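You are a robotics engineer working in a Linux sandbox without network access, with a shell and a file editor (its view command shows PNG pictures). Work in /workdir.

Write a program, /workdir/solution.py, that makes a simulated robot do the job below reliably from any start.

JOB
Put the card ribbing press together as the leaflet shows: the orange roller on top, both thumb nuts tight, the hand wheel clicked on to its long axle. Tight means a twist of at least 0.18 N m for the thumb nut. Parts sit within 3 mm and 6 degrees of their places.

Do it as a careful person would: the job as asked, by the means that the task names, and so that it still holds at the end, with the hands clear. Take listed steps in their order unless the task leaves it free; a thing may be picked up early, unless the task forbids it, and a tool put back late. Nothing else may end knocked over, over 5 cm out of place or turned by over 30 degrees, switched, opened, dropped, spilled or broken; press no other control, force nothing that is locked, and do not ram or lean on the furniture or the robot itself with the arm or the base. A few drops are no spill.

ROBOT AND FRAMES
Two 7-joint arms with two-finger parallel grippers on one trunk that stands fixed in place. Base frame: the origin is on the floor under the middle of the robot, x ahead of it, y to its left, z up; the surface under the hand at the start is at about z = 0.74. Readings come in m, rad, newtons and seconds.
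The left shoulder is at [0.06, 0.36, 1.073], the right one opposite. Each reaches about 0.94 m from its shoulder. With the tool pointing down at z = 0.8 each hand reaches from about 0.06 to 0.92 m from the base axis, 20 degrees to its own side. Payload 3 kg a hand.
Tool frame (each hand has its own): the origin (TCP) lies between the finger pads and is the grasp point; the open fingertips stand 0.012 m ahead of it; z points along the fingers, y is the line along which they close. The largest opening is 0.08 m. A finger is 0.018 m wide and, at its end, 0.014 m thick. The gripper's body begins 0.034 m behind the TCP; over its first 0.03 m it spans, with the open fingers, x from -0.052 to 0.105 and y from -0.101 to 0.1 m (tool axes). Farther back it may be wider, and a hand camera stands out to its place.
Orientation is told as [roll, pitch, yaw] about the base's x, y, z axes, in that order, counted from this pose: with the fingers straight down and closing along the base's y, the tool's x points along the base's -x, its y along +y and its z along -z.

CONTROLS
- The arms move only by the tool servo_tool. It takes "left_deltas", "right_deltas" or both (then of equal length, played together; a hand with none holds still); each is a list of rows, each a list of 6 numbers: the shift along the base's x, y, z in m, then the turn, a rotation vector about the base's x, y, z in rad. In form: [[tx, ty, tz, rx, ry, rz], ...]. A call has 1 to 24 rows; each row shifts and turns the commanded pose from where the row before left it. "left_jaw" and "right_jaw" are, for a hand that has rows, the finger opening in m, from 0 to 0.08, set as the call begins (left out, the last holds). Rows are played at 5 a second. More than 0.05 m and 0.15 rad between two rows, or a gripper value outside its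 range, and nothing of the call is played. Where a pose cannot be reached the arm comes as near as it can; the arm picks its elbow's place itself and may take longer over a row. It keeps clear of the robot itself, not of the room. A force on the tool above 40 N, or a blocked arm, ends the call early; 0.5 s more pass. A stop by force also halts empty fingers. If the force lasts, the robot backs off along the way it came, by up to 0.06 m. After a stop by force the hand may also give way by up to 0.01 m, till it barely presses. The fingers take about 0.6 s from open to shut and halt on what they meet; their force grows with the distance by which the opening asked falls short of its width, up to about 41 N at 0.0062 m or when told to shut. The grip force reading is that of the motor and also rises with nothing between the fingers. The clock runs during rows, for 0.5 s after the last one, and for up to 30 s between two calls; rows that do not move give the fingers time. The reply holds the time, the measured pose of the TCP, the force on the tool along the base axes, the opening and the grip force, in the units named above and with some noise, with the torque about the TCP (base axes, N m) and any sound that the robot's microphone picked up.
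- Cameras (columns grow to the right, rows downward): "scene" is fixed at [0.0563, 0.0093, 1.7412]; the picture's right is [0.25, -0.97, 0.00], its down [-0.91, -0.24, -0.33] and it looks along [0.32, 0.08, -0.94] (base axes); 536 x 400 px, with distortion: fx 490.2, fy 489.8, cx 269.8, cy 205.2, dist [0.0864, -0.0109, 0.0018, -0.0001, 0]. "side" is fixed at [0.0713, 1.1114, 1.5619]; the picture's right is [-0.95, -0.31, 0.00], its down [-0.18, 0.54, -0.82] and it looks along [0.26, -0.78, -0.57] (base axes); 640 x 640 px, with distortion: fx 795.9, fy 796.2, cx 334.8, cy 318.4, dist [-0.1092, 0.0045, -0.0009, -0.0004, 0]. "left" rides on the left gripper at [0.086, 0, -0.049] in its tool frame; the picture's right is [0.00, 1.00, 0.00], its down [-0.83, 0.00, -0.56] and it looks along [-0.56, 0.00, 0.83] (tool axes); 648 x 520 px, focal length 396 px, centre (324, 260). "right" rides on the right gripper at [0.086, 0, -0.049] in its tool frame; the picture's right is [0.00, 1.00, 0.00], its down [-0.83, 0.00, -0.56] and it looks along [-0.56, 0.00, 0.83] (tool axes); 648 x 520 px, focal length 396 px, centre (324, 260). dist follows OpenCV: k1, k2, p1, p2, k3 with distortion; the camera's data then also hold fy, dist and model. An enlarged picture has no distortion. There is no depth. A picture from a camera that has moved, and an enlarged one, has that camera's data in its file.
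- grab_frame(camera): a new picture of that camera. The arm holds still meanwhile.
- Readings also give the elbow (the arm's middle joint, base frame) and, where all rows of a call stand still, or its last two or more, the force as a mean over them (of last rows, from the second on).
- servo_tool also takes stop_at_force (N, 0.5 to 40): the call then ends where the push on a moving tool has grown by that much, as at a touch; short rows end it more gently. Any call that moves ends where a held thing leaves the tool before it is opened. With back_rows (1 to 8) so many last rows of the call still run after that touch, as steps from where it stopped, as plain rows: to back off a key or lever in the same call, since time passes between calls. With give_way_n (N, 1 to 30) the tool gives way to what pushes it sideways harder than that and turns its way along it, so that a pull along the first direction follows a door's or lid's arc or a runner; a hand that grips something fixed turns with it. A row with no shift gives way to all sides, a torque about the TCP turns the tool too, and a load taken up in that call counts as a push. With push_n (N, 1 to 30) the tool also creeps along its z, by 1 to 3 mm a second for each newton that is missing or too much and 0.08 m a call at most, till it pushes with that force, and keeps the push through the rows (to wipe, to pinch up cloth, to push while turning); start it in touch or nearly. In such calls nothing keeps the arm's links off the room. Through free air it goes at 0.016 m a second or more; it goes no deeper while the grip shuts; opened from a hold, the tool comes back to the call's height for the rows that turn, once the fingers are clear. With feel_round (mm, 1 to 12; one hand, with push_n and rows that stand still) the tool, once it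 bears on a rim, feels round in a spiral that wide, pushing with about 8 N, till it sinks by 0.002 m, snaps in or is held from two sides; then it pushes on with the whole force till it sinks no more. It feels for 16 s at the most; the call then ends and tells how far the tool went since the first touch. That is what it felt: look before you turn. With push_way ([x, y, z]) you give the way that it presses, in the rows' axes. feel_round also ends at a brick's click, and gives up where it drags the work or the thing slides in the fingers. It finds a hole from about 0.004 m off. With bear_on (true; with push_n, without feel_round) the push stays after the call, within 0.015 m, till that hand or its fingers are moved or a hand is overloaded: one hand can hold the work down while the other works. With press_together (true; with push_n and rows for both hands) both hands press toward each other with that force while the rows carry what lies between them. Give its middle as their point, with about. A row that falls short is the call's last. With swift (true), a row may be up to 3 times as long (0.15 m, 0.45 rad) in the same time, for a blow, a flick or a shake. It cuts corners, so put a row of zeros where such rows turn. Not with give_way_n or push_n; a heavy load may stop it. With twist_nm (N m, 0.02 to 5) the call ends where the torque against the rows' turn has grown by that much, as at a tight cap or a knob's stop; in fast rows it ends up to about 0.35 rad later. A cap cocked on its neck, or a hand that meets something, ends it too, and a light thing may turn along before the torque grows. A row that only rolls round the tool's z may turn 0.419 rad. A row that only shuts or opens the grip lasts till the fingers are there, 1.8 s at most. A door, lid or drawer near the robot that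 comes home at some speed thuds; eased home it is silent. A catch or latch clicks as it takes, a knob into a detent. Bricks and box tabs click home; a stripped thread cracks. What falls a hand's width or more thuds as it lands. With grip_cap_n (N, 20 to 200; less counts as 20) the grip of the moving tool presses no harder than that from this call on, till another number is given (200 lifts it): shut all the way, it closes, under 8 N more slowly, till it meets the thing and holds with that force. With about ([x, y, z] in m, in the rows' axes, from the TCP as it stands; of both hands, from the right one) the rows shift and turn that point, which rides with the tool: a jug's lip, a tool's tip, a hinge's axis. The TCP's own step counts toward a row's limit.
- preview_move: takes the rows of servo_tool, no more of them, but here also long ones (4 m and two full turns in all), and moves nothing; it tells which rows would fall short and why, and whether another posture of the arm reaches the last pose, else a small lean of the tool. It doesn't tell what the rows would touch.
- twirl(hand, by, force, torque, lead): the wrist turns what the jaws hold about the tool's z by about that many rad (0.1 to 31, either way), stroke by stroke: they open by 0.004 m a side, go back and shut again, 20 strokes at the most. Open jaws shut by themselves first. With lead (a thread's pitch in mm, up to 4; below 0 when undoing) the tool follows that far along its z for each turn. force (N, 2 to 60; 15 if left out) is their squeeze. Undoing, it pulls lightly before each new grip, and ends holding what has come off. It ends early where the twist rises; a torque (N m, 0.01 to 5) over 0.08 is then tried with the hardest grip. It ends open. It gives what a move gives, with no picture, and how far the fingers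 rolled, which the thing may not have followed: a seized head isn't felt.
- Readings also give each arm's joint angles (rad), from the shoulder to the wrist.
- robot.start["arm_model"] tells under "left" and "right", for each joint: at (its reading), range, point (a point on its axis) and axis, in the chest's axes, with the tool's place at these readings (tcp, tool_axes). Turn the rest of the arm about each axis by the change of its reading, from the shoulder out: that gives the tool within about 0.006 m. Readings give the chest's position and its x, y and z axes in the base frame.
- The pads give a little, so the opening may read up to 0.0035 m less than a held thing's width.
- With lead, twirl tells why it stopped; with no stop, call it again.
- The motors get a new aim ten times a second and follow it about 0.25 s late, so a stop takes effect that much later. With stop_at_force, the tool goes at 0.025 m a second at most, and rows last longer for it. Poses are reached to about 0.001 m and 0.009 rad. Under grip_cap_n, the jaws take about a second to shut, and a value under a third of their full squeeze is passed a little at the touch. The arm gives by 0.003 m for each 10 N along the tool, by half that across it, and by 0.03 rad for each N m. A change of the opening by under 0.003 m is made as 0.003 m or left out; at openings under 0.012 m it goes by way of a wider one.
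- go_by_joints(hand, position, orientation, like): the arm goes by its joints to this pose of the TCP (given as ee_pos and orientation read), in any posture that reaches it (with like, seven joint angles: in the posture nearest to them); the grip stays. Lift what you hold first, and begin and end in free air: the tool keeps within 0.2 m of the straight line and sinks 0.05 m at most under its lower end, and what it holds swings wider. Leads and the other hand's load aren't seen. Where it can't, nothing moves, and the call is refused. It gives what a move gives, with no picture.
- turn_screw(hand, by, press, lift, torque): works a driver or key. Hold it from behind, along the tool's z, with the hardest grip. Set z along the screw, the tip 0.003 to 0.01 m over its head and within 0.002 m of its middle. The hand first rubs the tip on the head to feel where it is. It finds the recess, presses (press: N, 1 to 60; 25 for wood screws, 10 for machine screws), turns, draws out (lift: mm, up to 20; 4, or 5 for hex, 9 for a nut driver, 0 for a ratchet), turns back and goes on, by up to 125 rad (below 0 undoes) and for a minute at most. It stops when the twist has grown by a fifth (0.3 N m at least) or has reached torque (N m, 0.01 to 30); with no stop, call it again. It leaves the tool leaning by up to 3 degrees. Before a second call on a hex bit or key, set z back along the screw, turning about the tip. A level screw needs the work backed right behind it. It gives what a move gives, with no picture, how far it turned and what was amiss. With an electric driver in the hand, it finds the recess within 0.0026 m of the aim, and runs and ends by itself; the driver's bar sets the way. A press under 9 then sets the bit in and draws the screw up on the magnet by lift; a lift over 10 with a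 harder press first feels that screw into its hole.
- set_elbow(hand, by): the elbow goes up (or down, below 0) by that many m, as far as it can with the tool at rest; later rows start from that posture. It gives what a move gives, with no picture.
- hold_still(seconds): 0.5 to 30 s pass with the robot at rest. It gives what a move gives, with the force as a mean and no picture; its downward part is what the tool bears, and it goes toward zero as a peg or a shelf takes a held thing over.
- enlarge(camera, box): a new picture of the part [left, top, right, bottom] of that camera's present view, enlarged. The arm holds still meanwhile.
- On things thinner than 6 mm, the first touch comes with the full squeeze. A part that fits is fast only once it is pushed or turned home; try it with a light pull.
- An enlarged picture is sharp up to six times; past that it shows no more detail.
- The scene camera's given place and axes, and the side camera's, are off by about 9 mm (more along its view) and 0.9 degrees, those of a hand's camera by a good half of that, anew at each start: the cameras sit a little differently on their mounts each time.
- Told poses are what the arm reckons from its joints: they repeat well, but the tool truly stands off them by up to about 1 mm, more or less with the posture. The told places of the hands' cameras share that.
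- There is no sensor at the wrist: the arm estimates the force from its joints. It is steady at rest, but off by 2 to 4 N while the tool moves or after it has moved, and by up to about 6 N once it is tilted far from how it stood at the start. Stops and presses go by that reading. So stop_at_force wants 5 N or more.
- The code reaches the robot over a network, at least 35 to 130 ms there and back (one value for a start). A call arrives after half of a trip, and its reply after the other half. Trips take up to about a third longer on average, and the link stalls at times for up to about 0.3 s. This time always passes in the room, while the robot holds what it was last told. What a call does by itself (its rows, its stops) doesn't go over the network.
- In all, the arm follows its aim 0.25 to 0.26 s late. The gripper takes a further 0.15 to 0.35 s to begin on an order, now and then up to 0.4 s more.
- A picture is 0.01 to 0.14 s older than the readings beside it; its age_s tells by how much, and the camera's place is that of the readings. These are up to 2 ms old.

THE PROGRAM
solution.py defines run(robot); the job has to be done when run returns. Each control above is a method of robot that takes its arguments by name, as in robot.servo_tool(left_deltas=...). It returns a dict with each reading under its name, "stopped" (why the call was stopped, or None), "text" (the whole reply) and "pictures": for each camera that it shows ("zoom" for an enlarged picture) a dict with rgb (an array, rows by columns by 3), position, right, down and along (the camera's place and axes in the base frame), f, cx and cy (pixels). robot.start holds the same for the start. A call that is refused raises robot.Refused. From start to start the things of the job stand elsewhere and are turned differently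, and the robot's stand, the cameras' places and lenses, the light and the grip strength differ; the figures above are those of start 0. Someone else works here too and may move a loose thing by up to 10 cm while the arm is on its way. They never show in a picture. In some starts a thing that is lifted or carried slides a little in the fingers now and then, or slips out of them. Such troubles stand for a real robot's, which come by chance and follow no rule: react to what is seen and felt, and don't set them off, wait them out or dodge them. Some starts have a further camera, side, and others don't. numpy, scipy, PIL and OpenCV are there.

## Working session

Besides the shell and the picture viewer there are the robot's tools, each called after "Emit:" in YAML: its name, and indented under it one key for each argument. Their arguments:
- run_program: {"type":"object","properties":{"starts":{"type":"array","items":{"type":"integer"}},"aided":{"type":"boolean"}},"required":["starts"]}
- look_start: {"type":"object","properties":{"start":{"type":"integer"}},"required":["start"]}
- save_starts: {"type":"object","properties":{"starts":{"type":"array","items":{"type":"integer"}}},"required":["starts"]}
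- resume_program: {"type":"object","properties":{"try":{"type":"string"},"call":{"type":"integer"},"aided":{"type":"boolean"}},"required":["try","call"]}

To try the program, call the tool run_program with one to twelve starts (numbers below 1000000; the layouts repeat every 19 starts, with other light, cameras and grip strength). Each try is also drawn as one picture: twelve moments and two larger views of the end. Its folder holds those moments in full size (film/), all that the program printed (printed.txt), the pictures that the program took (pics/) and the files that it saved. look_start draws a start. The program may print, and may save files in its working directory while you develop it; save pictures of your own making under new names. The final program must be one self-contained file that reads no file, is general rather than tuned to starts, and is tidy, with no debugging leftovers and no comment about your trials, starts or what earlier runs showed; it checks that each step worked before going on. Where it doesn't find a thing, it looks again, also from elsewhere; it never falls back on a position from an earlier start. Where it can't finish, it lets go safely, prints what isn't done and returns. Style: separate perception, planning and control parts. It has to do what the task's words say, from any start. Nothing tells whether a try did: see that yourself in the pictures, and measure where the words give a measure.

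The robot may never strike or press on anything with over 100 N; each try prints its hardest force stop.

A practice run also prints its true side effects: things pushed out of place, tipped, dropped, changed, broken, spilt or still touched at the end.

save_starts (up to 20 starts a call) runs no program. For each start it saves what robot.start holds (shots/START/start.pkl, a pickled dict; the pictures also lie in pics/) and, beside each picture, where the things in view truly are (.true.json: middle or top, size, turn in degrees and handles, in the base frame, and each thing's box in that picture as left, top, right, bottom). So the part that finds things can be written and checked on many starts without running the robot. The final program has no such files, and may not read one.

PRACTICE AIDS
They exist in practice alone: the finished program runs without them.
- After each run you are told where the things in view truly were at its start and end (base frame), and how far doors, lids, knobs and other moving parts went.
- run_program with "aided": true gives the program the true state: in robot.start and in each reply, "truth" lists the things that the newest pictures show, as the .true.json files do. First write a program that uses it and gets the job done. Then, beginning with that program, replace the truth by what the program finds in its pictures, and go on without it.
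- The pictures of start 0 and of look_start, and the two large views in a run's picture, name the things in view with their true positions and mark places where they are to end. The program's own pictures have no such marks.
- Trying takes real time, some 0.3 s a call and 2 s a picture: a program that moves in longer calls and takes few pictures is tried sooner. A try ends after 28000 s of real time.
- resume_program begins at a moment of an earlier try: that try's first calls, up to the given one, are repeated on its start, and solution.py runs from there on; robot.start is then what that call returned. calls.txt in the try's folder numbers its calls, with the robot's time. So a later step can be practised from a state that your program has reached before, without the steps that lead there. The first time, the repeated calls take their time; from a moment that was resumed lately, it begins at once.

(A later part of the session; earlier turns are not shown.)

```bash
cd /workdir && ls runs && wc -l src/*.py && cut -c1-900 runs/008_start3/dev.txt | tail -60
```

```text
002_start0
003_start0
004_start0
005_start0
006_start10
006_start12
006_start13
006_start16
006_start17
006_start3
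006_start4
006_start5
006_start7
006_start8
007_start3
008_start3
  204 src/a_geometry.py
  243 src/b_models.py
  521 src/c_perception.py
  361 src/d_planning.py
  118 src/e_control.py
  324 src/f_job.py
 1771 total
left_elbow: [0.0829, 0.2919, 1.3919]
right_ee_pos: [0.6305, -0.0272, 0.8631]
right_orientation: [-0.003, -0.005, 1.185]
right_wrist_force: [-0.2, 0.5, 1.0]
right_mean force: [-0.17, 0.44, 0.9]
right_ft_torque: [-0.15, -0.01, 0.11]
right_opening: 0.0386
right_grasp_force: 0.0
right_joint angles: [0.265, 0.616, 0.291, 1.777, -0.239, 0.777, -0.51]
right_elbow: [0.292, -0.2722, 1.285]
chest position: [0.0001, 0.0, 1.073]
chest axes: [[1.0, 0.0, 0.0], [0.0, 1.0, 0.0], [0.0, 0.0, 1.0]]
fingers rolled: 9.687
strokes: 9
[22 646s]   stopped: the twist at the wrist rose to the torque asked for
[22 646s] PRINT time: 646.5
left_ee_pos: [0.2702, 0.7196, 1.0801]
left_orientation: [-0.002, 0.0, 1.004]
left_wrist_force: [1.2, 1.6, 1.7]
left_mean force: [1.21, 1.55, 1.56]
left_ft_torque: [-0.1, 0.07, -0.25]
left_opening: 0.0658
left_grasp_force: 0.1
left_joint angles: [-1.454, -0.438, 0.38, 2.466, 0.18, 1.093, -0.187]
left_elbow: [0.0829, 0.2919, 1.3919]
right_ee_pos: [0.6303, -0.027, 0.8626]
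right_orientation: [-0.005, -0.005, 1.157]
right_wrist_force: [-0.2, 0.7, 0.7]
right_mean force: [-0.25, 0.83, 0.7]
right_ft_torque: [-0.1, 0.0, 0.1]
right_opening: 0.0387
right_grasp_force: 0.0
right_joint angles: [0.271, 0.616, 0.284, 1.778, -0.236, 0.773, -0.483]
right_elbow: [0.292, -0.2722, 1.285]
chest position: [0.0001, 0.0, 1.073]
chest axes: [[1.0, 0.0, 0.0], [0.0, 1.0, 0.0], [0.0, 0.0, 1.0]]
fingers rolled: 3.072
strokes: 4
stopped: the twist at the wrist rose to the torque asked for
[25 650s] fit sight_frame press frame m=0.55 n=143 moved [ 1.24 -0.94  0.11 -0.32  0.14  2.71] err [1.57 1.73 1.99] tilt 0.0/0 (0.1s)
[25 650s] fit confirm thumb nut m=0.30 n=109 moved [ 2.05  0.8  -1.45 -0.15  2.58  0.02] err [ 0.69 -0.19  0.78] tilt 0.0/0 (0.0s)
[25 650s] PRINT Setback: the thumb nut does not sit right
[25 650s] Traceback (most recent call last):
  File "solution.py", line 1848, in run
    try: (_EXPERIMENT or _run)(robot)
         ~~~~~~~~~~~~~~~~~~~~~^^^^^^^
  File "solution.py", line 1857, in _EXPERIMENT
    f.assemble()
    ~~~~~~~~~~^^
  File "solution.py", line 1755, in assemble
    action([seat for seat in seats if not self.scene.occupant(seat)])
    ~~~~~~^^^^^^^^^^^^^^^^^^^^^^^^^^^^^^^^^^^^^^^^^^^^^^^^^^^^^^^^^^^
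  File "solution.py", line 1688, in screw_on
    self.confirm(hand, part, transfer.seat)
    ~~~~~~~~~~~~^^^^^^^^^^^^^^^^^^^^^^^^^^^
  File "solution.py", line 1664, in confirm
    raise Setback(f"the {part.kind.name} does not sit right")
<run_path>.Setback: the thumb nut does not sit right

[25 650s] END
```

```bash
cd /workdir && cat src/e_control.py src/f_job.py
```

```text
# ======================================================================================
# Control: one hand
# ======================================================================================

STILL = [0.0] * 6
TOUCH = 8  # newtons


class Setback(Exception):
    """A step went wrong in a way that a fresh look and another attempt may put right."""


class Link:
    """The robot's controls and its newest readings."""

    def __init__(self, robot):
        self.robot = robot
        self.reading = robot.start

    def __call__(self, control, **arguments):
        try:
            reply = getattr(self.robot, control)(**arguments)
        except self.robot.Refused as refusal:
            raise Setback(f"{control} was refused: {refusal}") from refusal
        if "left_ee_pos" in reply:
            self.reading = reply
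        return reply


def rows_along(path, pace):
    """Rows for servo_tool that follow the poses, starting and ending gently. Full pace is 1."""
    efforts = [max(distance(a, b) / 0.045, angle(a, b) / 0.14, 1e-6) / pace for a, b in zip(path, path[1:])]
    marks = np.r_[0, np.cumsum(efforts)]
    count = int(marks[-1]) + 2
    strides = np.minimum(np.minimum(np.arange(count), np.arange(count)[::-1]) + 1, 2)
    places = np.interp(np.r_[0, np.cumsum(strides)] / strides.sum() * marks[-1], marks, np.arange(len(path)))
    legs = np.minimum(places.astype(int), len(path) - 2)
    poses = [blend(path[leg], path[leg + 1], place - leg) for leg, place in zip(legs, places)]
    return [np.r_[b[:3, 3] - a[:3, 3], rotvec(b @ inverse(a))].tolist() for a, b in zip(poses, poses[1:])]


class Hand:
    def __init__(self, link, arm):
        self.link, self.arm, self.name = link, arm, arm.name
        self.side = np.sign(arm.points[0, 1])
        self.mount = NOMINAL_MOUNT
        self.load = None  # the part that it holds, with its pose in the tool's axes
        self.grip = None

    def read(self, name):
        return np.array(self.link.reading[f"{self.name}_{name}"])

    @property
    def pose(self):
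        return pose_of(self.read("ee_pos"), Rotation.from_euler("xyz", self.read("orientation")).as_matrix()) @ POINTING_DOWN

    @property
    def opening(self):
        return float(self.read("opening"))

    @property
    def points(self):
        """Points on the hand and on what it holds."""
        points = hand_points(round(self.opening, 2))
        return points if self.load is None else np.vstack([points, apply(self.load.pose, self.load.kind.cloud)])

    def play(self, rows, jaw=None, **options):
        """Plays rows and tells why they were stopped, if they were."""
        if jaw is not None:
            options[f"{self.name}_jaw"] = float(min(jaw, WIDEST_OPENING))
        for start in range(0, len(rows), 24):
            stopped = self.link("servo_tool", **{f"{self.name}_deltas": rows[start:start + 24]}, **options)["stopped"]
            if stopped:
                return stopped
        return None

    def move(self, *path, pace=0.5, jaw=None):
        """Moves through free air and comes to rest."""
        stopped = self.play(rows_along([self.pose, *path], pace) + [STILL], jaw)
        if stopped:
            raise Setback(stopped)
        if distance(self.pose, path[-1]) > 6 * MM or angle(self.pose, path[-1]) > 3 * DEG:
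            self.play(rows_along([self.pose, path[-1]], 0.3) + [STILL])
        if distance(self.pose, path[-1]) > 6 * MM:
            raise Setback(f"the {self.name} hand fell short")

    def feel(self, *path, force=TOUCH):
        """Moves slowly till the end or a touch, and tells how far from the end it stopped."""
        self.play(rows_along([self.pose, *path], 0.11), stop_at_force=force)
        return distance(self.pose, path[-1])

    def set_jaw(self, opening):
        self.play([STILL], jaw=opening)

    def has_between_pads(self, width):
        return width - 4.5 * MM < self.opening < width + 2 * MM

    def picture(self, box=None):
        if box is None:
            return self.link("grab_frame", camera=self.name)["pictures"][self.name]
        return self.link("enlarge", camera=self.name, box=[int(side) for side in box])["pictures"]["zoom"]

    def view(self, box=None):
        tool = self.pose
        return View(self.picture(box), tool @ self.mount, [(FINGER, tool @ pose) for pose in finger_poses(self.opening)])

    def view_of_pixels(self, pixels):
        """An enlarged view that holds these pixels of the plain one."""
        low, high = np.clip([pixels.min(axis=0), pixels.max(axis=0)], 0, PICTURE_SIZE)
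        half = np.clip(np.max((high - low + 30) * 1.15 / PICTURE_SIZE), 1 / 6, 1) * PICTURE_SIZE / 2
        middle = np.clip((low + high) / 2, half, PICTURE_SIZE - half)
        return self.view(np.r_[middle - half, middle + half])

    def view_of(self, points):
        local = apply(inverse(self.pose @ self.mount), points)
        return self.view_of_pixels(FOCAL_LENGTH * local[:, :2] / np.maximum(local[:, 2:], 0.01) + PICTURE_SIZE / 2)


# ======================================================================================
# Control: the job
# ======================================================================================

# Where the left and the right hand look over the board from: x and y from its middle.
LOOKOUTS = (((-0.04, 0.22), (-0.04, -0.22)), ((0.06, 0.38), (0.04, -0.04)), ((0.04, 0.04), (0.06, -0.38)),
            ((-0.12, 0.3), (-0.12, -0.3)))
NUT_PITCH = 1.0  # millimetres
NUT_TWIST = 0.3  # newton metres
ATTEMPTS = 6


class Fitter:
    """Puts the press together."""

    def __init__(self, robot):
        self.link = Link(robot)
        chest = pose_of(robot.start["chest position"], Rotation.from_matrix(robot.start["chest axes"]).as_matrix().T)
        self.arms = [Arm(name, robot.start["arm_model"][name], chest) for name in HANDS]
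        self.hands = {arm: Hand(self.link, arm) for arm in self.arms}
        self.scene = None

    def other(self, hand):
        return next(other for other in self.hands.values() if other is not hand)

    # ---------- Getting about

    def travel(self, hand, goal, jaw=None):
        path = plan_path(hand.arm, Terrain(self.scene), hand.points, hand.pose, goal, self.scene.floor + 0.075)
        hand.move(*path, pace=1.0 if hand.load is None else 0.8, jaw=jaw)

    def park(self, hand):
        goal = shift(0.27, hand.side * 0.72, 1.08) @ turn(z=hand.side) @ POINTING_DOWN
        if distance(hand.pose, goal) > 0.03:
            self.travel(hand, goal)
            if abs(hand.read("joint angles")[2]) > 0.5:
                self.link("go_by_joints", hand=hand.name, position=goal[:3, 3].tolist(), orientation=[0, 0, hand.side],
                          like=hand.arm.solve(goal[None])[0][0].tolist())

    # ---------- Looking

    def first_look(self):
        """Learns how the cameras sit on the hands, and where the board and the leaflet are."""
        views = []
        for hand in self.hands.values():
            hand.move(raised(hand.pose, 1.15 - hand.pose[2, 3]), pace=1.0)
        for hand in sorted(self.hands.values(), key=lambda hand: hand.side * hand.pose[1, 3]):
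            hand.move(shift(0.4, hand.side * 0.22, 1.25) @ turn(y=12 * DEG) @ POINTING_DOWN, pace=1.0, jaw=WIDEST_OPENING)
        for hand in self.hands.values():
            wide = hand.picture()
            found = fit_mount(wide, [hand.picture(box) for box in FINGER_BOXES], hand.opening)
            if found.match < 0.45:
                raise Setback(f"the {hand.name} camera does not show its fingers")
            hand.mount = found.pose
            views.append(View(wide, hand.pose @ hand.mount, [(FINGER, hand.pose @ p) for p in finger_poses(hand.opening)]))
        board = find_board(views)
        if board.match < 0.3:
            raise Setback("the board was not found")
        board = raised(board.pose, TABLE_HEIGHT + BOARD_THICKNESS - board.pose[2, 3])
        self.scene = Scene(board, find_leaflet(views, board).pose)

    def survey(self):
        """Finds all loose parts anew, from as many places as it takes."""
        scene = self.scene
        scene.parts = [part for part in scene.parts if part not in scene.loose()]
        for places in LOOKOUTS:
            goals = {hand: shift(max(scene.board[0, 3] + x, 0.36), scene.board[1, 3] + y, scene.floor + 0.47)
                     @ turn(y=14 * DEG) @ POINTING_DOWN for hand, (x, y) in zip(self.hands.values(), places)}
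            for hand in sorted(goals, key=lambda hand: hand.side * (hand.pose[1, 3] - goals[hand][1, 3])):
                self.travel(hand, goals[hand], jaw=WIDEST_OPENING)
            scene.fill_up([find for hand in goals for find in find_parts(hand.view(), hand.view_of_pixels, scene)])
            if not scene.missing():
                return

    def sight_frame(self, hand, views):
        """Brings the frame's pose up to date, as this hand sees it."""
        scene = self.scene
        others = scene.around(scene.frame)
        found = fit(FRAME.shape, scene.frame.pose, views, 4 * MM, others, (0.005, 0.005, 0.001, 0.003, 0.003, 0.05))
        if found.match < 0.4:
            raise Setback("the frame is not where it was")
        scene.move_frame(found.pose)

    def sight_load(self, hand, view):
        """Brings up to date how the part lies in the hand; from then on it counts as blocking the view."""
        load = hand.load
        if not hand.has_between_pads(hand.grip.hold.width * MM):
            raise Setback(f"the {load.kind.name} slipped out")
        found = fit(load.kind.shape, hand.pose @ load.pose, [view], 2.5 * MM, (),
                    (0.002, 0.0005, 0.002, 0.01, 0.05, 0.01), hand.pose)
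        if found.match < 0.35:
            raise Setback(f"the {load.kind.name} has shifted in the hand")
        load.pose = load.kind.nearest(inverse(hand.pose) @ found.pose, load.pose)
        view.blockers.append((load.kind.shape, found.pose))

    # ---------- Taking and leaving parts

    def reach_for(self, hand, transfer):
        """Brings the open fingers round the part, unless a close look finds that it lies otherwise than planned."""
        part, grip, scene = transfer.part, transfer.grip, self.scene

        def tool_at(height):
            tool = part.kind.nearest(part.pose, transfer.source) @ grip.tool
            return shift(*height * unit(UP - tool[2, 1] * tool[:3, 1])) @ tool

        def as_planned():
            return distance(part.pose, transfer.source) < 6 * MM and part.kind.turned(part.pose, transfer.source) < 7 * DEG

        self.park(self.other(hand))
        self.travel(hand, tool_at(HOVER), jaw=grip.opening)
        above = hand.view()
        found = find_again(part, above, scene)
        if found.match < 0.45:
            raise Setback(f"the {part.kind.name} is not where it was")
        part.pose = found.pose
        if not as_planned():
            return False
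        hand.move(tool_at(0.03))
        close = hand.view_of(apply(part.pose, part.kind.shape.corners))
        found = fit(part.kind.shape, part.pose, [above, close], 2 * MM, scene.around(part),
                    (0.005, 0.005, 0.002, 0.03, 0.03, 0.1), np.eye(4))
        if found.match < 0.45:
            return False
        part.pose = found.pose
        if hand.feel(tool_at(0.022), tool_at(0)) > 2.5 * MM:
            raise Setback(f"the hand met something on its way to the {part.kind.name}")
        return True

    def take(self, planner):
        """Takes up a part as the planner proposes, and gives the hand and the plan."""
        for _ in range(4):
            transfer = planner()
            if not np.isfinite(transfer.cost):
                raise Setback("there is no way to take the part")
            hand, part, grip = self.hands[transfer.arm], transfer.part, transfer.grip
            if self.reach_for(hand, transfer):
                break
        else:
            raise Setback(f"the {part.kind.name} could not be made out")
        hand.set_jaw(0)
        if not hand.has_between_pads(grip.hold.width * MM):
            raise Setback(f"the fingers missed the {part.kind.name}")
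        self.scene.parts.remove(part)
        hand.load, hand.grip = Thing(part.kind, inverse(grip.tool)), grip
        hand.move(raised(hand.pose, 0.025), pace=0.2)
        self.sight_load(hand, hand.view())
        return hand, transfer

    def let_go(self, hand, slide=0.0):
        """Opens the fingers a little and gives the part, which is back in the scene."""
        part = Thing(hand.load.kind, raised(hand.pose @ hand.load.pose, -slide))
        hand.set_jaw(hand.grip.opening)
        hand.load = None
        self.scene.parts.append(part)
        return part

    def put_down(self, hand, target):
        self.travel(hand, raised(target, 0.03) @ inverse(hand.load.pose))
        self.sight_load(hand, hand.view())
        tool = target @ inverse(hand.load.pose)
        hand.feel(raised(tool, 0.02), raised(tool, -MM))
        self.let_go(hand)
        hand.move(raised(hand.pose, HOVER), pace=0.3)

    def bring(self, seats, *extra_costs):
        """Gets a part for one of the seats into a hand, in a grip that can seat it."""
        def planner():
            parts = self.scene.loose(seats[0].kind)
            if not parts:
                raise Setback(f"no {seats[0].kind.name} was found")
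            return plan_transfer(self.arms, self.scene, parts, seats, *extra_costs)

        for _ in range(5):
            hand, transfer = self.take(planner)
            if transfer.seat:
                return hand, transfer
            self.put_down(hand, transfer.target)
        raise Setback(f"the {seats[0].kind.name} could not be turned the right way up")

    # ---------- Building parts in

    def line_up(self, hand, tool_at, gap):
        """Brings the part to this gap from its place, by sight. tool_at gives the tool's pose for a gap."""
        views = []
        for way, extra in ((self.travel, 0.045), (Hand.move, 0.0)):
            way(hand, tool_at(gap + extra))
            views.append(hand.view())
            self.sight_load(hand, views[-1])
            self.sight_frame(hand, views)

    def lower_in(self, hand, transfer, short=2.5 * MM):
        """Lowers the part into the frame, to no more than short above the place where it is let go."""
        place = inverse(self.scene.frame.pose) @ transfer.target
        entry = transfer.seat.depth - transfer.slide

        def tool_at(gap):
            return raised(self.scene.frame.pose @ place, gap) @ inverse(hand.load.pose)

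        for _ in range(3):
            self.line_up(hand, tool_at, entry + 8 * MM)
            if hand.feel(tool_at(entry + 3 * MM), tool_at(-0.5 * MM)) < short:
                return
        raise Setback(f"the {hand.load.kind.name} does not go in")

    def confirm(self, hand, part, seat):
        """Looks whether the part sits in its seat."""
        scene = self.scene
        view = hand.view()
        self.sight_frame(hand, [view])
        place = scene.frame.pose @ seat.pose
        found = fit(part.kind.shape, place, [view], 3 * MM, scene.around(part),
                    (0.003, 0.003, 0.0003, 0.02, 0.02, 0.03), swing(UP, unit(view.eye - place[:3, 3])))
        part.pose = found.pose
        if found.match < 0.4 or distance(found.pose, place) > 3 * MM or part.kind.turned(found.pose, place) > 5 * DEG:
            raise Setback(f"the {part.kind.name} does not sit right")
        part.seat = seat

    def build_in(self, seats):
        hand, transfer = self.bring(seats)
        self.lower_in(hand, transfer)
        part = self.let_go(hand, transfer.slide)
        hand.move(raised(hand.pose, 0.06), pace=0.3)
        self.confirm(hand, part, transfer.seat)

    def build_in_orange_roller(self, seats):
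        """Its long axle goes to the end of the frame where the wheel can best be pushed on."""
        self.build_in([seats[wheel_end(self.arms, self.scene)]])

    def screw_on(self, seats):
        hand, transfer = self.bring(seats)
        self.lower_in(hand, transfer, short=8 * MM)
        for _ in range(4):
            reply = self.link("twirl", hand=hand.name, by=31, lead=NUT_PITCH, torque=NUT_TWIST)
            print(reply["text"])
            if reply["stopped"]:
                break
        part = self.let_go(hand)
        hand.move(raised(hand.pose, 0.06), pace=0.3)
        self.confirm(hand, part, transfer.seat)

    def push_on(self, seats):
        scene = self.scene
        seat = next(seat for seat, roller in zip(seats, ORANGE_ROLLER_SEATS) if scene.occupant(roller))
        hand, transfer = self.bring([seat], bracing_costs(self.arms, scene, seat))
        helper = self.other(hand)
        place = inverse(scene.frame.pose) @ transfer.target

        def tool_at(gap):
            return scene.frame.pose @ place @ shift(z=gap) @ inverse(hand.load.pose)

        self.travel(hand, tool_at(seat.depth + 0.05))
        brace = plan_brace(helper.arm, scene, seat, hand.arm, tool_at(0))
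        if not np.isfinite(brace.cost):
            raise Setback("there is no way to hold the press")
        hold = inverse(scene.frame.pose) @ brace.source @ brace.grip.tool
        self.travel(helper, raised(scene.frame.pose @ hold, 0.06), jaw=brace.grip.opening)
        self.sight_frame(helper, [helper.view()])
        helper.feel(raised(scene.frame.pose @ hold, 0.03), scene.frame.pose @ hold)
        helper.set_jaw(0)
        self.line_up(hand, tool_at, seat.depth + 8 * MM)
        hand.feel(tool_at(seat.depth + 3 * MM), tool_at(-0.004))
        print(self.link.reading["text"])
        hand.feel(tool_at(-0.016), force=28)
        print(self.link.reading["text"])
        hand.feel(hand.pose @ hand.load.pose @ shift(z=0.012) @ inverse(hand.load.pose))
        print(self.link.reading["text"])
        part = self.let_go(hand)
        helper.set_jaw(brace.grip.opening)
        helper.move(raised(helper.pose, 0.06), pace=0.3)
        self.park(helper)
        hand.move(raised(hand.pose, 0.06), pace=0.3)
        self.confirm(hand, part, seat)

    # ---------- The whole job

    def make_room(self, seats):
        """Moves away the loose parts that filling the seats would shut in."""
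        for part in parts_shut_in(self.arms, self.scene, seats):
            hand, transfer = self.take(lambda: plan_setting_aside(self.arms, self.scene.with_filled(seats), part))
            self.put_down(hand, transfer.target)

    def recover(self):
        for hand in self.hands.values():
            if hand.load:
                self.let_go(hand)
            if hand.pose[2, 3] < 0.95:
                hand.move(raised(hand.pose, 0.06), pace=0.3, jaw=hand.opening + 0.01)
        self.survey()

    def steps(self):
        return ((LOWER_BLOCK_SEATS, 2, self.build_in), (GREY_ROLLER_SEATS, 1, self.build_in),
                (PLATFORM_SEATS, 2, self.build_in), (UPPER_BLOCK_SEATS, 2, self.build_in),
                (ORANGE_ROLLER_SEATS, 1, self.build_in_orange_roller), (PLATE_SEATS, 1, self.build_in),
                (NUT_SEATS, 2, self.screw_on), (WHEEL_SEATS, 1, self.push_on))

    def assemble(self):
        if self.scene is None:
            self.first_look()
            self.survey()
            self.scene.note_cradles()
        for seats, count, action in self.steps():
            setbacks = 0
            while sum(part.seat in seats for part in self.scene.parts) < count:
                try:
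                    self.make_room(seats)
                    action([seat for seat in seats if not self.scene.occupant(seat)])
                except Setback as setback:
                    print(f"Setback: {setback}")
                    setbacks += 1
                    if setbacks == ATTEMPTS:
                        raise
                    self.recover()
        for hand in self.hands.values():
            self.park(hand)


def run(robot):
    fitter = Fitter(robot)
    try:
        fitter.assemble()
    except Setback as setback:
        print(f"Not finished: {setback}")
```

```bash
cd /workdir && grep -vE '^(left_|chest|right_elbow|right_joint|right_mean)' runs/008_start3/dev.txt | cut -c1-300 | head -80; cat runs/008_start3/calls.txt | cut -c1-200 | tail -12
```

```text
[0 376s] plan_transfer thumb nut 0.0 right hold (0, 0, 4.5) gc 0.0 tilt 0 0 slide 0  (0.9s)
[3 387s] identify thumb nut m=0.93 at [422.64 -37.05 755.47] err [-0.36 -0.05  0.47] tilt 0.2/0 (0.6s)
[3 387s] find_again thumb nut m=0.93 moved 0.5 0.3 err [-0.36 -0.05  0.47] tilt 0.2/0 (0.6s)
[5 389s] fit reach_for thumb nut m=0.88 n=220 moved [ 0.25 -0.23  0.02 -1.11  0.35 -0.  ] err [-0.11 -0.28  0.48] tilt 0.2/0 (0.0s)
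[6 392s] feel reach_for short 1.0 off [ 0.16 -0.81 -0.52 -3.58 -2.99 -7.81] F [-0.6  0.7 -0.1] (0.0s)
[7 393s] set_jaw 0 -> 24.6 q [ 0.36  0.5   0.29  2.39 -0.45  0.3   0.36] ik [0.72 0.47 0.01 2.41 0.01 0.27 0.03] (0.0s)
[9 394s] fit sight_load thumb nut m=0.95 n=78 moved [-0.66  0.    0.67  0.45  0.06 -0.  ] err [ 0.48 -0.06  0.07] tilt 0.3/0 (0.0s)
[12 399s] fit sight_load thumb nut m=0.96 n=78 moved [-0.12  0.01 -0.1   0.47 -0.72 -0.  ] err [-0.   -0.67  0.76] tilt 0.3/0 (0.0s)
[12 399s] fit sight_frame press frame m=0.63 n=240 moved [-0.74  0.11  0.41  0.54 -0.18  2.23] err [-0.32 -0.4   1.18] tilt 0.0/0 (0.1s)
[15 403s] fit sight_load thumb nut m=0.97 n=78 moved [-0.05 -0.   -0.05 -0.07 -0.48 -0.  ] err [ 0.2  -0.29  0.01] tilt 0.3/0 (0.0s)
[15 403s] fit sight_frame press frame m=0.59 n=430 moved [ 0.05  0.37  0.64 -0.62  0.22 -1.15] err [-0.72 -0.2   1.83] tilt 0.0/0 (0.1s)
[18 416s] feel lower_in short 5.8 off [ 0.28  0.22 -5.84  2.54 -5.52 -2.55] F [-1.3 -2.2  8.6] (0.0s)
[19 479s] PRINT time: 478.8
right_ee_pos: [0.6309, -0.0268, 0.8659]
right_orientation: [-0.002, 0.009, -1.606]
right_wrist_force: [0.1, 0.5, 1.1]
right_ft_torque: [-0.14, 0.03, 0.1]
right_opening: 0.0387
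right_grasp_force: 0.0
fingers rolled: 17.802
strokes: 7
[20 540s] PRINT time: 539.9
right_ee_pos: [0.6306, -0.0274, 0.8642]
right_orientation: [0.005, 0.012, -1.623]
right_wrist_force: [-0.9, 0.6, 0.6]
right_ft_torque: [-0.02, -0.18, 0.09]
right_opening: 0.0387
right_grasp_force: 0.0
fingers rolled: 15.708
strokes: 6
[21 618s] PRINT time: 617.8
right_ee_pos: [0.6305, -0.0272, 0.8631]
right_orientation: [-0.003, -0.005, 1.185]
right_wrist_force: [-0.2, 0.5, 1.0]
right_ft_torque: [-0.15, -0.01, 0.11]
right_opening: 0.0386
right_grasp_force: 0.0
fingers rolled: 9.687
strokes: 9
[22 646s]   stopped: the twist at the wrist rose to the torque asked for
[22 646s] PRINT time: 646.5
right_ee_pos: [0.6303, -0.027, 0.8626]
right_orientation: [-0.005, -0.005, 1.157]
right_wrist_force: [-0.2, 0.7, 0.7]
right_ft_torque: [-0.1, 0.0, 0.1]
right_opening: 0.0387
right_grasp_force: 0.0
fingers rolled: 3.072
strokes: 4
stopped: the twist at the wrist rose to the torque asked for
[25 650s] fit sight_frame press frame m=0.55 n=143 moved [ 1.24 -0.94  0.11 -0.32  0.14  2.71] err [1.57 1.73 1.99] tilt 0.0/0 (0.1s)
[25 650s] fit confirm thumb nut m=0.30 n=109 moved [ 2.05  0.8  -1.45 -0.15  2.58  0.02] err [ 0.69 -0.19  0.78] tilt 0.0/0 (0.0s)
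[25 650s] PRINT Setback: the thumb nut does not sit right
[25 650s] Traceback (most recent call last):
  File "solution.py", line 1848, in run
    try: (_EXPERIMENT or _run)(robot)
         ~~~~~~~~~~~~~~~~~~~~~^^^^^^^
  File "solution.py", line 1857, in _EXPERIMENT
    f.assemble()
    ~~~~~~~~~~^^
  File "solution.py", line 1755, in assemble
    action([seat for seat in seats if not self.scene.occupant(seat)])
    ~~~~~~^^^^^^^^^^^^^^^^^^^^^^^^^^^^^^^^^^^^^^^^^^^^^^^^^^^^^^^^^^^
  File "solution.py", line 1688, in screw_on
    self.confirm(hand, part, transfer.seat)
    ~~~~~~~~~~~~^^^^^^^^^^^^^^^^^^^^^^^^^^^
  File "solution.py", line 1664, in confirm
    raise Setback(f"the {part.kind.name} does not sit right")
<run_path>.Setback: the thumb nut does not sit right

[25 650s] END
227 403.4 s servo_tool
228 403.5 s grab_frame
229 409.0 s servo_tool
230 414.3 s servo_tool
231 415.5 s servo_tool
232 478.8 s twirl
233 539.9 s twirl
234 617.8 s twirl
235 646.5 s twirl
236 647.8 s servo_tool
237 649.7 s servo_tool
238 649.8 s grab_frame
```

```bash
cd /workdir && cat src/a_geometry.py src/b_models.py
```

```text
"""Assembles the card ribbing press with two arms.

The file has five parts: geometry, the models of the kit, perception, planning and control.
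Lengths are in metres unless marked as millimetres. A pose is a 4 x 4 matrix.
"""
import copy
import itertools
from dataclasses import dataclass
from functools import lru_cache

import cv2
import numpy as np
from scipy.linalg import block_diag
from scipy.spatial import ConvexHull, cKDTree
from scipy.spatial.distance import cdist
from scipy.spatial.transform import Rotation

MM = 0.001
DEG = np.pi / 180
HANDS = ("left", "right")


# ======================================================================================
# Geometry
# ======================================================================================

def unit(v):
    v = np.asarray(v, float)
    return v / np.maximum(np.linalg.norm(v, axis=-1, keepdims=True), 1e-12)


def pose_of(position=(0, 0, 0), rotation=np.eye(3)):
    pose = np.eye(4)
    pose[:3, :3] = rotation
    pose[:3, 3] = position
    return pose


def shift(x=0.0, y=0.0, z=0.0):
    return pose_of((x, y, z))


def turn(x=0.0, y=0.0, z=0.0):
    return pose_of(rotation=cv2.Rodrigues(np.array([x, y, z], float))[0])


def nudge(six):
    """The pose given by a shift and a rotation vector."""
    return shift(*six[:3]) @ turn(*six[3:])


def rotvec(rotation):
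    return Rotation.from_matrix(rotation[:3, :3]).as_rotvec()


def as_six(pose):
    return np.r_[pose[:3, 3], rotvec(pose)]


def inverse(pose):
    return pose_of(-pose[:3, :3].T @ pose[:3, 3], pose[:3, :3].T)


def apply(pose, points):
    return np.asarray(points) @ pose[:3, :3].T + pose[:3, 3]


def distance(a, b):
    return float(np.linalg.norm(a[:3, 3] - b[:3, 3]))


def angle(a, b):
    return float(np.arccos(np.clip((np.sum(a[:3, :3] * b[:3, :3]) - 1) / 2, -1, 1)))


def tilt(pose):
    return float(np.arccos(np.clip(pose[2, 2], -1, 1)))


def swing(a, b):
    """The least rotation that takes the direction a to the direction b."""
    axis = np.cross(a, b)
    by = np.arctan2(np.linalg.norm(axis), np.dot(a, b))
    if np.linalg.norm(axis) < 1e-9:
        axis = np.cross(a, np.eye(3)[np.argmin(np.abs(a))])
    return turn(*(unit(axis) * by))


def raised(pose, by):
    return shift(z=by) @ pose


def blend(a, b, share):
    """The pose that lies this share of the way from a to b."""
    rotation = turn(*(share * rotvec(b @ inverse(a)))) @ a
    return pose_of(a[:3, 3] + share * (b[:3, 3] - a[:3, 3]), rotation[:3, :3])


def box(xs, ys, zs):
    """The corners of a box given in millimetres."""
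    return np.array(list(itertools.product(xs, ys, zs)), float) * MM


def lathe(profile, centre=(0, 0), sides=48):
    """The corners of a round solid about z, given as (radius, z) pairs in millimetres."""
    a = np.arange(sides) * 2 * np.pi / sides
    rings = [np.c_[centre[0] + r * np.cos(a), centre[1] + r * np.sin(a), np.full(sides, z)]
             for r, z in profile]
    return np.vstack(rings) * MM


class Solid:
    """A convex body: the planes that bound it and its edges."""

    def __init__(self, corners):
        hull = ConvexHull(corners)
        self.corners = corners
        self.triangles = hull.simplices
        self.planes = np.unique(hull.equations.round(7), axis=0)
        self.middle = corners.mean(axis=0)
        self.radius = np.linalg.norm(corners - self.middle, axis=1).max()
        normals = hull.equations[:, :3]
        self.edges = [(*np.delete(hull.simplices[i], k), normals[i], normals[j])
                      for i, neighbours in enumerate(hull.neighbors) for k, j in enumerate(neighbours)
                      if j > i and normals[i] @ normals[j] < 0.9999]

    def gap(self, points):
        """How far the points lie outside (negative: inside)."""
        return (points @ self.planes[:, :3].T + self.planes[:, 3]).max(axis=1)

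    def hides(self, points, eye, margin):
        """Which points the solid, grown by the margin, hides from the eye."""
        rays = eye - points
        along = np.clip(np.sum((self.middle - points) * rays, axis=1) / np.sum(rays * rays, axis=1), 0, 1)
        near = np.linalg.norm(points + along[:, None] * rays - self.middle, axis=1) < self.radius + 2 * margin
        start = points[near] @ self.planes[:, :3].T + self.planes[:, 3] - margin
        slope = rays[near] @ self.planes[:, :3].T + 1e-12
        crossing = -start / slope
        enter = np.where(slope < 0, crossing, 0).max(axis=1, initial=0)
        leave = np.where(slope > 0, crossing, 1).min(axis=1, initial=1)
        near[near] = enter < leave
        return near


class Shape:
    """A union of convex solids with points along all the edges that a camera could see.

    holes are the rims of round holes: (x, y, z, radius, up) in millimetres, up being +1 or -1.
    """

    def __init__(self, solids, holes=(), spacing=1.5 * MM):
        self.solids = [Solid(corners) for corners in solids]
        self.corners = np.vstack(solids)
        self.low, self.high = self.corners.min(axis=0), self.corners.max(axis=0)
        self.radius = np.linalg.norm(self.corners, axis=1).max()
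        edges = [(s.corners[a], s.corners[b], m, n) for s in self.solids for a, b, m, n in s.edges]
        rows = self._along(edges, spacing)
        rows = rows[self._exposed(*rows.transpose(1, 0, 2))]
        for x, y, z, radius, up in holes:
            rim = lathe([(radius, z)], (x, y), sides=24)
            face = np.array([0.0, 0.0, up])
            rim_edges = [(a, b, face, 0 * face) for a, b in zip(rim, np.roll(rim, 1, axis=0))]
            rows = np.vstack([rows, self._along(rim_edges, spacing)])
        self._rows = rows
        self.keep_edges(slice(None))

    def keep_edges(self, which):
        self.points, steps, self.normal_a, self.normal_b = self._rows[which].transpose(1, 0, 2)
        self.tangents, self.lengths = unit(steps), np.linalg.norm(steps, axis=1)
        self.sharp = np.sum(self.normal_a * self.normal_b, axis=1) < np.cos(25 * DEG)

    @staticmethod
    def _along(edges, spacing):
        rows = []
        for a, b, m, n in edges:
            count = max(1, round(np.linalg.norm(b - a) / spacing))
            rows += [(a + (b - a) * (i + 0.5) / count, (b - a) / count, m, n) for i in range(count)]
        return np.array(rows)

    def _exposed(self, points, steps, normal_a, _):
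        """Leaves out edges that are buried, or that only join two solids in one flat face."""
        across = np.cross(unit(steps), normal_a)
        filled = sum(self.gap(points + 0.1 * MM * (np.cos(a) * normal_a + np.sin(a) * across)) < 0
                     for a in (np.arange(24) + 0.02) * np.pi / 12)
        joined = sum(solid.gap(points) < 0.01 * MM for solid in self.solids) > 1
        return ~joined | ((np.abs(filled - 12) > 1) & (filled < 22))

    def gap(self, points):
        return np.min([solid.gap(points) for solid in self.solids], axis=0)

    def hides(self, points, eye, margin):
        hidden = np.zeros(len(points), bool)
        for solid in self.solids:
            hidden |= solid.hides(points, eye, margin)
        return hidden

    def seen_from(self, eye):
        """The indices of the edge points that show from the eye, and which of them are outline."""
        rays = unit(eye - self.points)
        a, b = np.sum(self.normal_a * rays, axis=1), np.sum(self.normal_b * rays, axis=1)
        outline = a * b < 0
        index = np.flatnonzero(outline | (self.sharp & (np.maximum(a, b) > 0.05)))
        index = index[~self.hides(self.points[index], eye, -0.03 * MM)]
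        return index, outline[index]


# ======================================================================================
# Models of the kit and of the hand (dimensions in millimetres)
# ======================================================================================

TABLE_HEIGHT = 0.74
BOARD_HALF = np.array([170, 430]) * MM
BOARD_THICKNESS = 8 * MM
MAT_THICKNESS = 1.2 * MM
HALF_TURN = turn(z=np.pi)
UP = np.array([0.0, 0.0, 1.0])


def prism(outline, ys):
    return np.array([(x, y, z) for x, z in outline for y in ys], float) * MM


def frame_shape():
    insets = [(3 * (1 - np.cos(a)), 3 * (1 - np.sin(a))) for a in np.linspace(0, np.pi / 2, 5)]
    base = np.vstack([box((i - 95, 95 - i), (i - 68, 68 - i), (2 + j, 14 - j)) for i, j in insets])
    half = [box((68, 82), (-10.5, 10.5), (14, 24)),
            lathe([(2.9, 90.5), (2.9, 106.2), (2.1, 107)], (75, 19.5), sides=16)]
    for s in (1, -1):
        half += [np.vstack([box((68, 82), (s * 10.5, s * 28.5), (14, 88.2)),
                            box((69.5, 80.5), (s * 12, s * 27), (90.5,))]),
                 box((-34.65, 34.65), (46.5 + s * 17.05, 46.5 + s * 15.3), (14, 22.1)),
                 box((s * 34.65, s * 32.9), (31.2, 61.8), (14, 22.1))]
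    return Shape([base] + half + [corners * (-1, -1, 1) for corners in half], spacing=3 * MM)


def block_shape():
    solids = []
    for xs, y in (((-7.6, 7.6), 10), ((7.6, 13), 15), ((-7.6, -13), 15)):
        solids.append(box(xs, (-y, y), (-15, -0.5)))
        solids += [np.vstack([box(xs, (s * 5.4, s * y), (-0.5, 12)), box(xs, (s * 7.2, s * y), (15,))])
                   for s in (1, -1)]
    return Shape(solids)


def platform_shape():
    walls = [box((s * 51.4, s * 57), (-24.9, 24.9), (15, 28.6)) for s in (1, -1)]
    return Shape([box((-30, 30), (-12.5, 12.5), (-29, 10.4)), box((-57, 57), (-24.9, 24.9), (10.4, 15))] + walls,
                 spacing=2 * MM)


def roller_shape(long_end):
    axles = [lathe([(4, s * 60), (4, s * (end - 1.2)), (2.8, s * end)], sides=24)
             for s, end in ((1, long_end), (-1, 90))]
    return Shape([lathe([(14.45, -60), (14.45, 60)])] + axles)


def plate_shape():
    return Shape([box((-88, 88), (-28, 28), (-2, 8))] + [box((s * 69, s * 81), (-9, 9), (-8, -2)) for s in (1, -1)],
                 holes=[(s * 75, s * 19.5, z, 3.65, up) for s in (1, -1) for z, up in ((8, 1), (-2, -1))],
                 spacing=2.5 * MM)


def nut_shape():
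    return Shape([lathe([(13.05, -3), (13.05, 7)]), lathe([(8, -7), (8, -3)], sides=32)],
                 holes=[(0, 0, 7, 3.35, 1), (0, 0, -7, 3.35, -1)], spacing=1.2 * MM)


def wheel_shape():
    profile = [(26.2, -11), (26.2, 7.7), (26, 8.5), (25.5, 9), (24.7, 9.3), (13, 10.6), (1, 11)]
    return Shape([lathe(profile)], holes=[(0, 0, -11, 5.35, -1)])


def finger_shape():
    """The finger on the tool's +y side, with its pad at y = 0."""
    tip = [(8.8, 8.2), (7.6, 10.5), (4.5, 11.85)]
    outline = [(s * x, z) for s in (1, -1) for x, z in [(8.8, -5.8)] + tip]
    solids = [prism(outline, (1.6, 9.5)), prism(outline, (9.52, 14.4)),
              np.vstack([box((-8.8, 8.8), (8.2, 15.4), (-5.8,)), box((-10.5, 10.5), (18, 25.3), (-23,))])]
    for s in (1, -1):
        corner = [(s * x, z) for x, z in tip]
        solids += [np.vstack([prism([(s * g, -5.8), (s * 8.8, -5.8), (s * g, 3 - g), (s * 8.8, 3 - g)], (y,))
                              for g, y in ((0, 1.6), (2.25, 0))]),
                   np.vstack([prism([(s * g, 11.85), (s * g, 3 + g), (s * 8.8, 3 + g)] + corner, (y,))
                              for g, y in ((0, 1.6), (2.25, 0))])]
    return Shape(solids, spacing=0.8 * MM)


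def surface_points(solids, spacing):
    """Points spread over the faces of solids, for tests of clearance."""
    points = []
    for solid in solids:
        for a, b, c in solid.corners[solid.triangles]:
            n = int(max(np.linalg.norm(b - a), np.linalg.norm(c - a), np.linalg.norm(c - b)) / spacing) + 1
            i, j = np.triu_indices(n + 1)
            points.append(a + np.outer(i, b - a) / n + np.outer(n - j, c - a) / n)
    points = np.vstack([solid.corners for solid in solids] + points)
    return points[np.unique(np.round(points / spacing), axis=0, return_index=True)[1]]


@dataclass(eq=False)
class Hold:
    """A way to take a part: where the middle of the pads goes and along which axis they close."""
    point: tuple
    axis: tuple
    width: float
    cost: float = 0.0
    for_seating: bool = True


@dataclass(eq=False)
class Kind:
    """A kind of thing. rests are the directions in it that can point up when it lies still."""
    name: str
    shape: Shape
    colour: str = ""
    count: int = 1
    round: bool = False
    reversible: bool = False
    rests: tuple = ((0, 0, 1),)
    holds: tuple = ()
    spacing: float = 3 * MM

    def __post_init__(self):
        self.cloud = surface_points(self.shape.solids, self.spacing)
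        a, b, c = np.sort(self.shape.high - self.shape.low)
        self.least_area, self.most_area = a * c, b * c
        self.aspects = {}  # the edges that show from each direction, filled in as they are needed

    def likes(self, pose):
        """The poses in which the part looks the same; of a round part, one has its y level."""
        if not self.round:
            return [pose, pose @ HALF_TURN]
        ends = [pose, pose @ turn(x=np.pi)] if self.reversible else [pose]
        return [end @ turn(z=np.arctan2(end[2, 1], end[2, 0]) + spin * DEG)
                for end in ends for spin in range(0, 360, 15)]

    def nearest(self, pose, to):
        """Of the poses in which the part looks the same, the one that is turned least from another."""
        if not self.round:
            return min(self.likes(pose), key=lambda like: angle(like, to))
        axis = -pose[:3, 2] if self.reversible and pose[:3, 2] @ to[:3, 2] < 0 else pose[:3, 2]
        return pose_of(pose[:3, 3], (swing(to[:3, 2], axis) @ to)[:3, :3])

    def turned(self, a, b):
        """The angle between two poses of the part, leaving out turns that make no difference."""
        return angle(self.nearest(a, b), b)


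ROLLER_HOLDS = tuple(Hold((0, 0, z), (0, 1, 0), 29, abs(z) / 40) for z in (0, 10, -10))
FRAME = Kind("press frame", frame_shape(), "teal", spacing=4 * MM)
BLOCK = Kind("bearing block", block_shape(), "brass", 4, rests=((0, 0, 1), (1, 0, 0), (0, 1, 0), (0, 0, -1)),
             holds=(Hold((0, 0, 7), (1, 0, 0), 26), Hold((0, 0, -5), (1, 0, 0), 26, 0.5, False),
                    *(Hold((x, 0, z), (0, 1, 0), 30, 0.5, False) for x in (9, -9) for z in (8, -8))))
PLATFORM = Kind("feed platform", platform_shape(), "white", 2, rests=((0, 0, 1), (0, 0.95, 0.31), (0, 0, -1)),
                holds=(Hold((0, 0, 17), (0, 1, 0), 50, 0.5), Hold((0, 0, -19), (1, 0, 0), 60, 1.0, False),
                       *(Hold((x, y, 26.5), (1, 0, 0), 5.5, 0.3) for x in (54.2, -54.2) for y in (8, -8))))
GREY_ROLLER = Kind("grey roller", roller_shape(90), "white", round=True, reversible=True, rests=((1, 0, 0),),
                   holds=ROLLER_HOLDS)
ORANGE_ROLLER = Kind("orange roller", roller_shape(108), "orange", round=True, rests=((1, 0, 0),),
                     holds=ROLLER_HOLDS)
PLATE = Kind("top plate", plate_shape(), "teal", rests=((0, 0, 1), (0, 0, -1)),
             holds=tuple(Hold((x, 0, 4.5), (0, 1, 0), 56, abs(x) / 30) for x in (0, 20, -20, 45, -45)))
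NUT = Kind("thumb nut", nut_shape(), "brass", 2, round=True, rests=((0, 0, 1), (0.6, 0, 0.8), (0, 0, -1), (1, 0, 0)),
           holds=(Hold((0, 0, 4.5), (0, 1, 0), 26),))
WHEEL = Kind("hand wheel", wheel_shape(), "white", round=True, rests=((1, 0, 0), (0, 0, 1), (0, 0, -1)),
             holds=(Hold((0, 0, 0), (0, 1, 0), 52.4),))
AXLE_STUB = Shape([lathe([(4, 92), (4, 106.8), (2.8, 108)], sides=24)])
AXLE_STUB.keep_edges(AXLE_STUB.points[:, 2] > 93 * MM)
KIT = (FRAME, PLATE, ORANGE_ROLLER, PLATFORM, GREY_ROLLER, WHEEL, BLOCK, NUT)

# Things that only stand in the way. A cradle has the axes of the part in it, x pointing up.
BOARD = Kind("board", Shape([box((-170, 170), (-430, 430), (-1, 0))], spacing=8 * MM), spacing=50 * MM)
LEAFLET = Kind("leaflet", Shape([prism([(0, 8), (0.5, 7.7), (150, 265), (150.5, 264.7)], (-210, 210))], spacing=6 * MM),
               spacing=50 * MM)
LEAFLET_SPACE = Kind("space round the leaflet", Shape([box((5 * k - 8, 200), (-218, 218), (0, 17 + 8.6 * k))
                                                       for k in range(30)], spacing=1), spacing=1)
ROLLER_CRADLE = Kind("cradle", Shape([box((-17, -6), (-18, 18), (s * 30, s * 47)) for s in (1, -1)]))
WHEEL_CRADLE = Kind("cradle", Shape([box((-28, -12), (s * 10, s * 28), (-12, 12)) for s in (1, -1)]))
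CRADLES = {GREY_ROLLER: ROLLER_CRADLE, ORANGE_ROLLER: ROLLER_CRADLE, WHEEL: WHEEL_CRADLE}

# The hand, in the tool's axes.
FINGER = finger_shape()
PAD_MIDDLE = 3 * MM
WIDEST_OPENING = 0.08
POINTING_DOWN = pose_of(rotation=np.diag([-1.0, 1.0, -1.0]))
HAND_BODY = np.array([[(-21, -102, -98), (21, 102, -34.5)], [(-53, -19, -86), (-21, 19, -47)],
                      [(66, -16, -86), (106, 16, -46)], [(21, -8, -102), (70, 8, -66)],
                      [(-55, -90, -290), (55, 90, -98)]]) * MM
FINGER_BODY = np.array([[(-8.8, 0, -6), (8.8, 14.5, 9)], [(-6, 0, 9), (6, 14.5, 12.2)],
                        [(-10, 8, -15), (10, 21, -6)], [(-10.5, 11, -35), (10.5, 26.5, -15)]]) * MM


def hand_boxes(opening):
    """The hand as boxes, each given by its lowest and its highest corner."""
    finger = FINGER_BODY + (0, opening / 2, 0)
    return np.vstack([finger, np.sort(finger * (1, -1, 1), axis=1), HAND_BODY])


@lru_cache(maxsize=None)
def hand_points(opening):
    solids = [Solid(box(*corners.T / MM)) for corners in hand_boxes(opening)]
    return np.vstack([surface_points(solids[:8], 3 * MM), surface_points(solids[8:-1], 5 * MM),
                      surface_points(solids[-1:], 15 * MM)])


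def finger_poses(opening):
    return [shift(y=opening / 2), HALF_TURN @ shift(y=opening / 2)]


@dataclass(eq=False)
class Seat:
    """Where a part belongs, in the frame's axes."""
    kind: Kind
    pose: np.ndarray
    depth: float  # how far the part goes in after it first meets the frame
    slides: tuple = (0,)  # the heights from which it may be left to slide home, in millimetres


def pair_of_seats(kind, place, depth, slides=(0,), lying=False):
    """A seat, and its twin on the other side of the frame."""
    pose = shift(*np.multiply(place, MM)) @ turn(y=np.pi / 2 * lying)
    return [Seat(kind, side @ pose, depth * MM, slides) for side in (np.eye(4), HALF_TURN)]


LOWER_BLOCK_SEATS = pair_of_seats(BLOCK, (75, 0, 39), 66.5, (0, 26, 30, 34, 40))
GREY_ROLLER_SEATS = pair_of_seats(GREY_ROLLER, (0, 0, 44), 50, (0, 4, 8), lying=True)[:1]
PLATFORM_SEATS = pair_of_seats(PLATFORM, (0, 46.5, 43), 18, (0, 4, 8))
UPPER_BLOCK_SEATS = pair_of_seats(BLOCK, (75, 0, 69), 36.5, (0, 4, 10))
ORANGE_ROLLER_SEATS = pair_of_seats(ORANGE_ROLLER, (0, 0, 74), 20, (0, 4), lying=True)
PLATE_SEATS = pair_of_seats(PLATE, (0, 0, 92.5), 16.5)[:1]
NUT_SEATS = pair_of_seats(NUT, (75, 19.5, 107.5), 6.5)
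WHEEL_SEATS = pair_of_seats(WHEEL, (103, 0, 74), 16, lying=True)


@dataclass(eq=False)
class Thing:
    kind: Kind
    pose: np.ndarray
    seat: Seat = None  # once it is built in

    @property
    def position(self):
        return self.pose[:3, 3]

    @property
    def body(self):
        return self.kind.shape, self.pose
```

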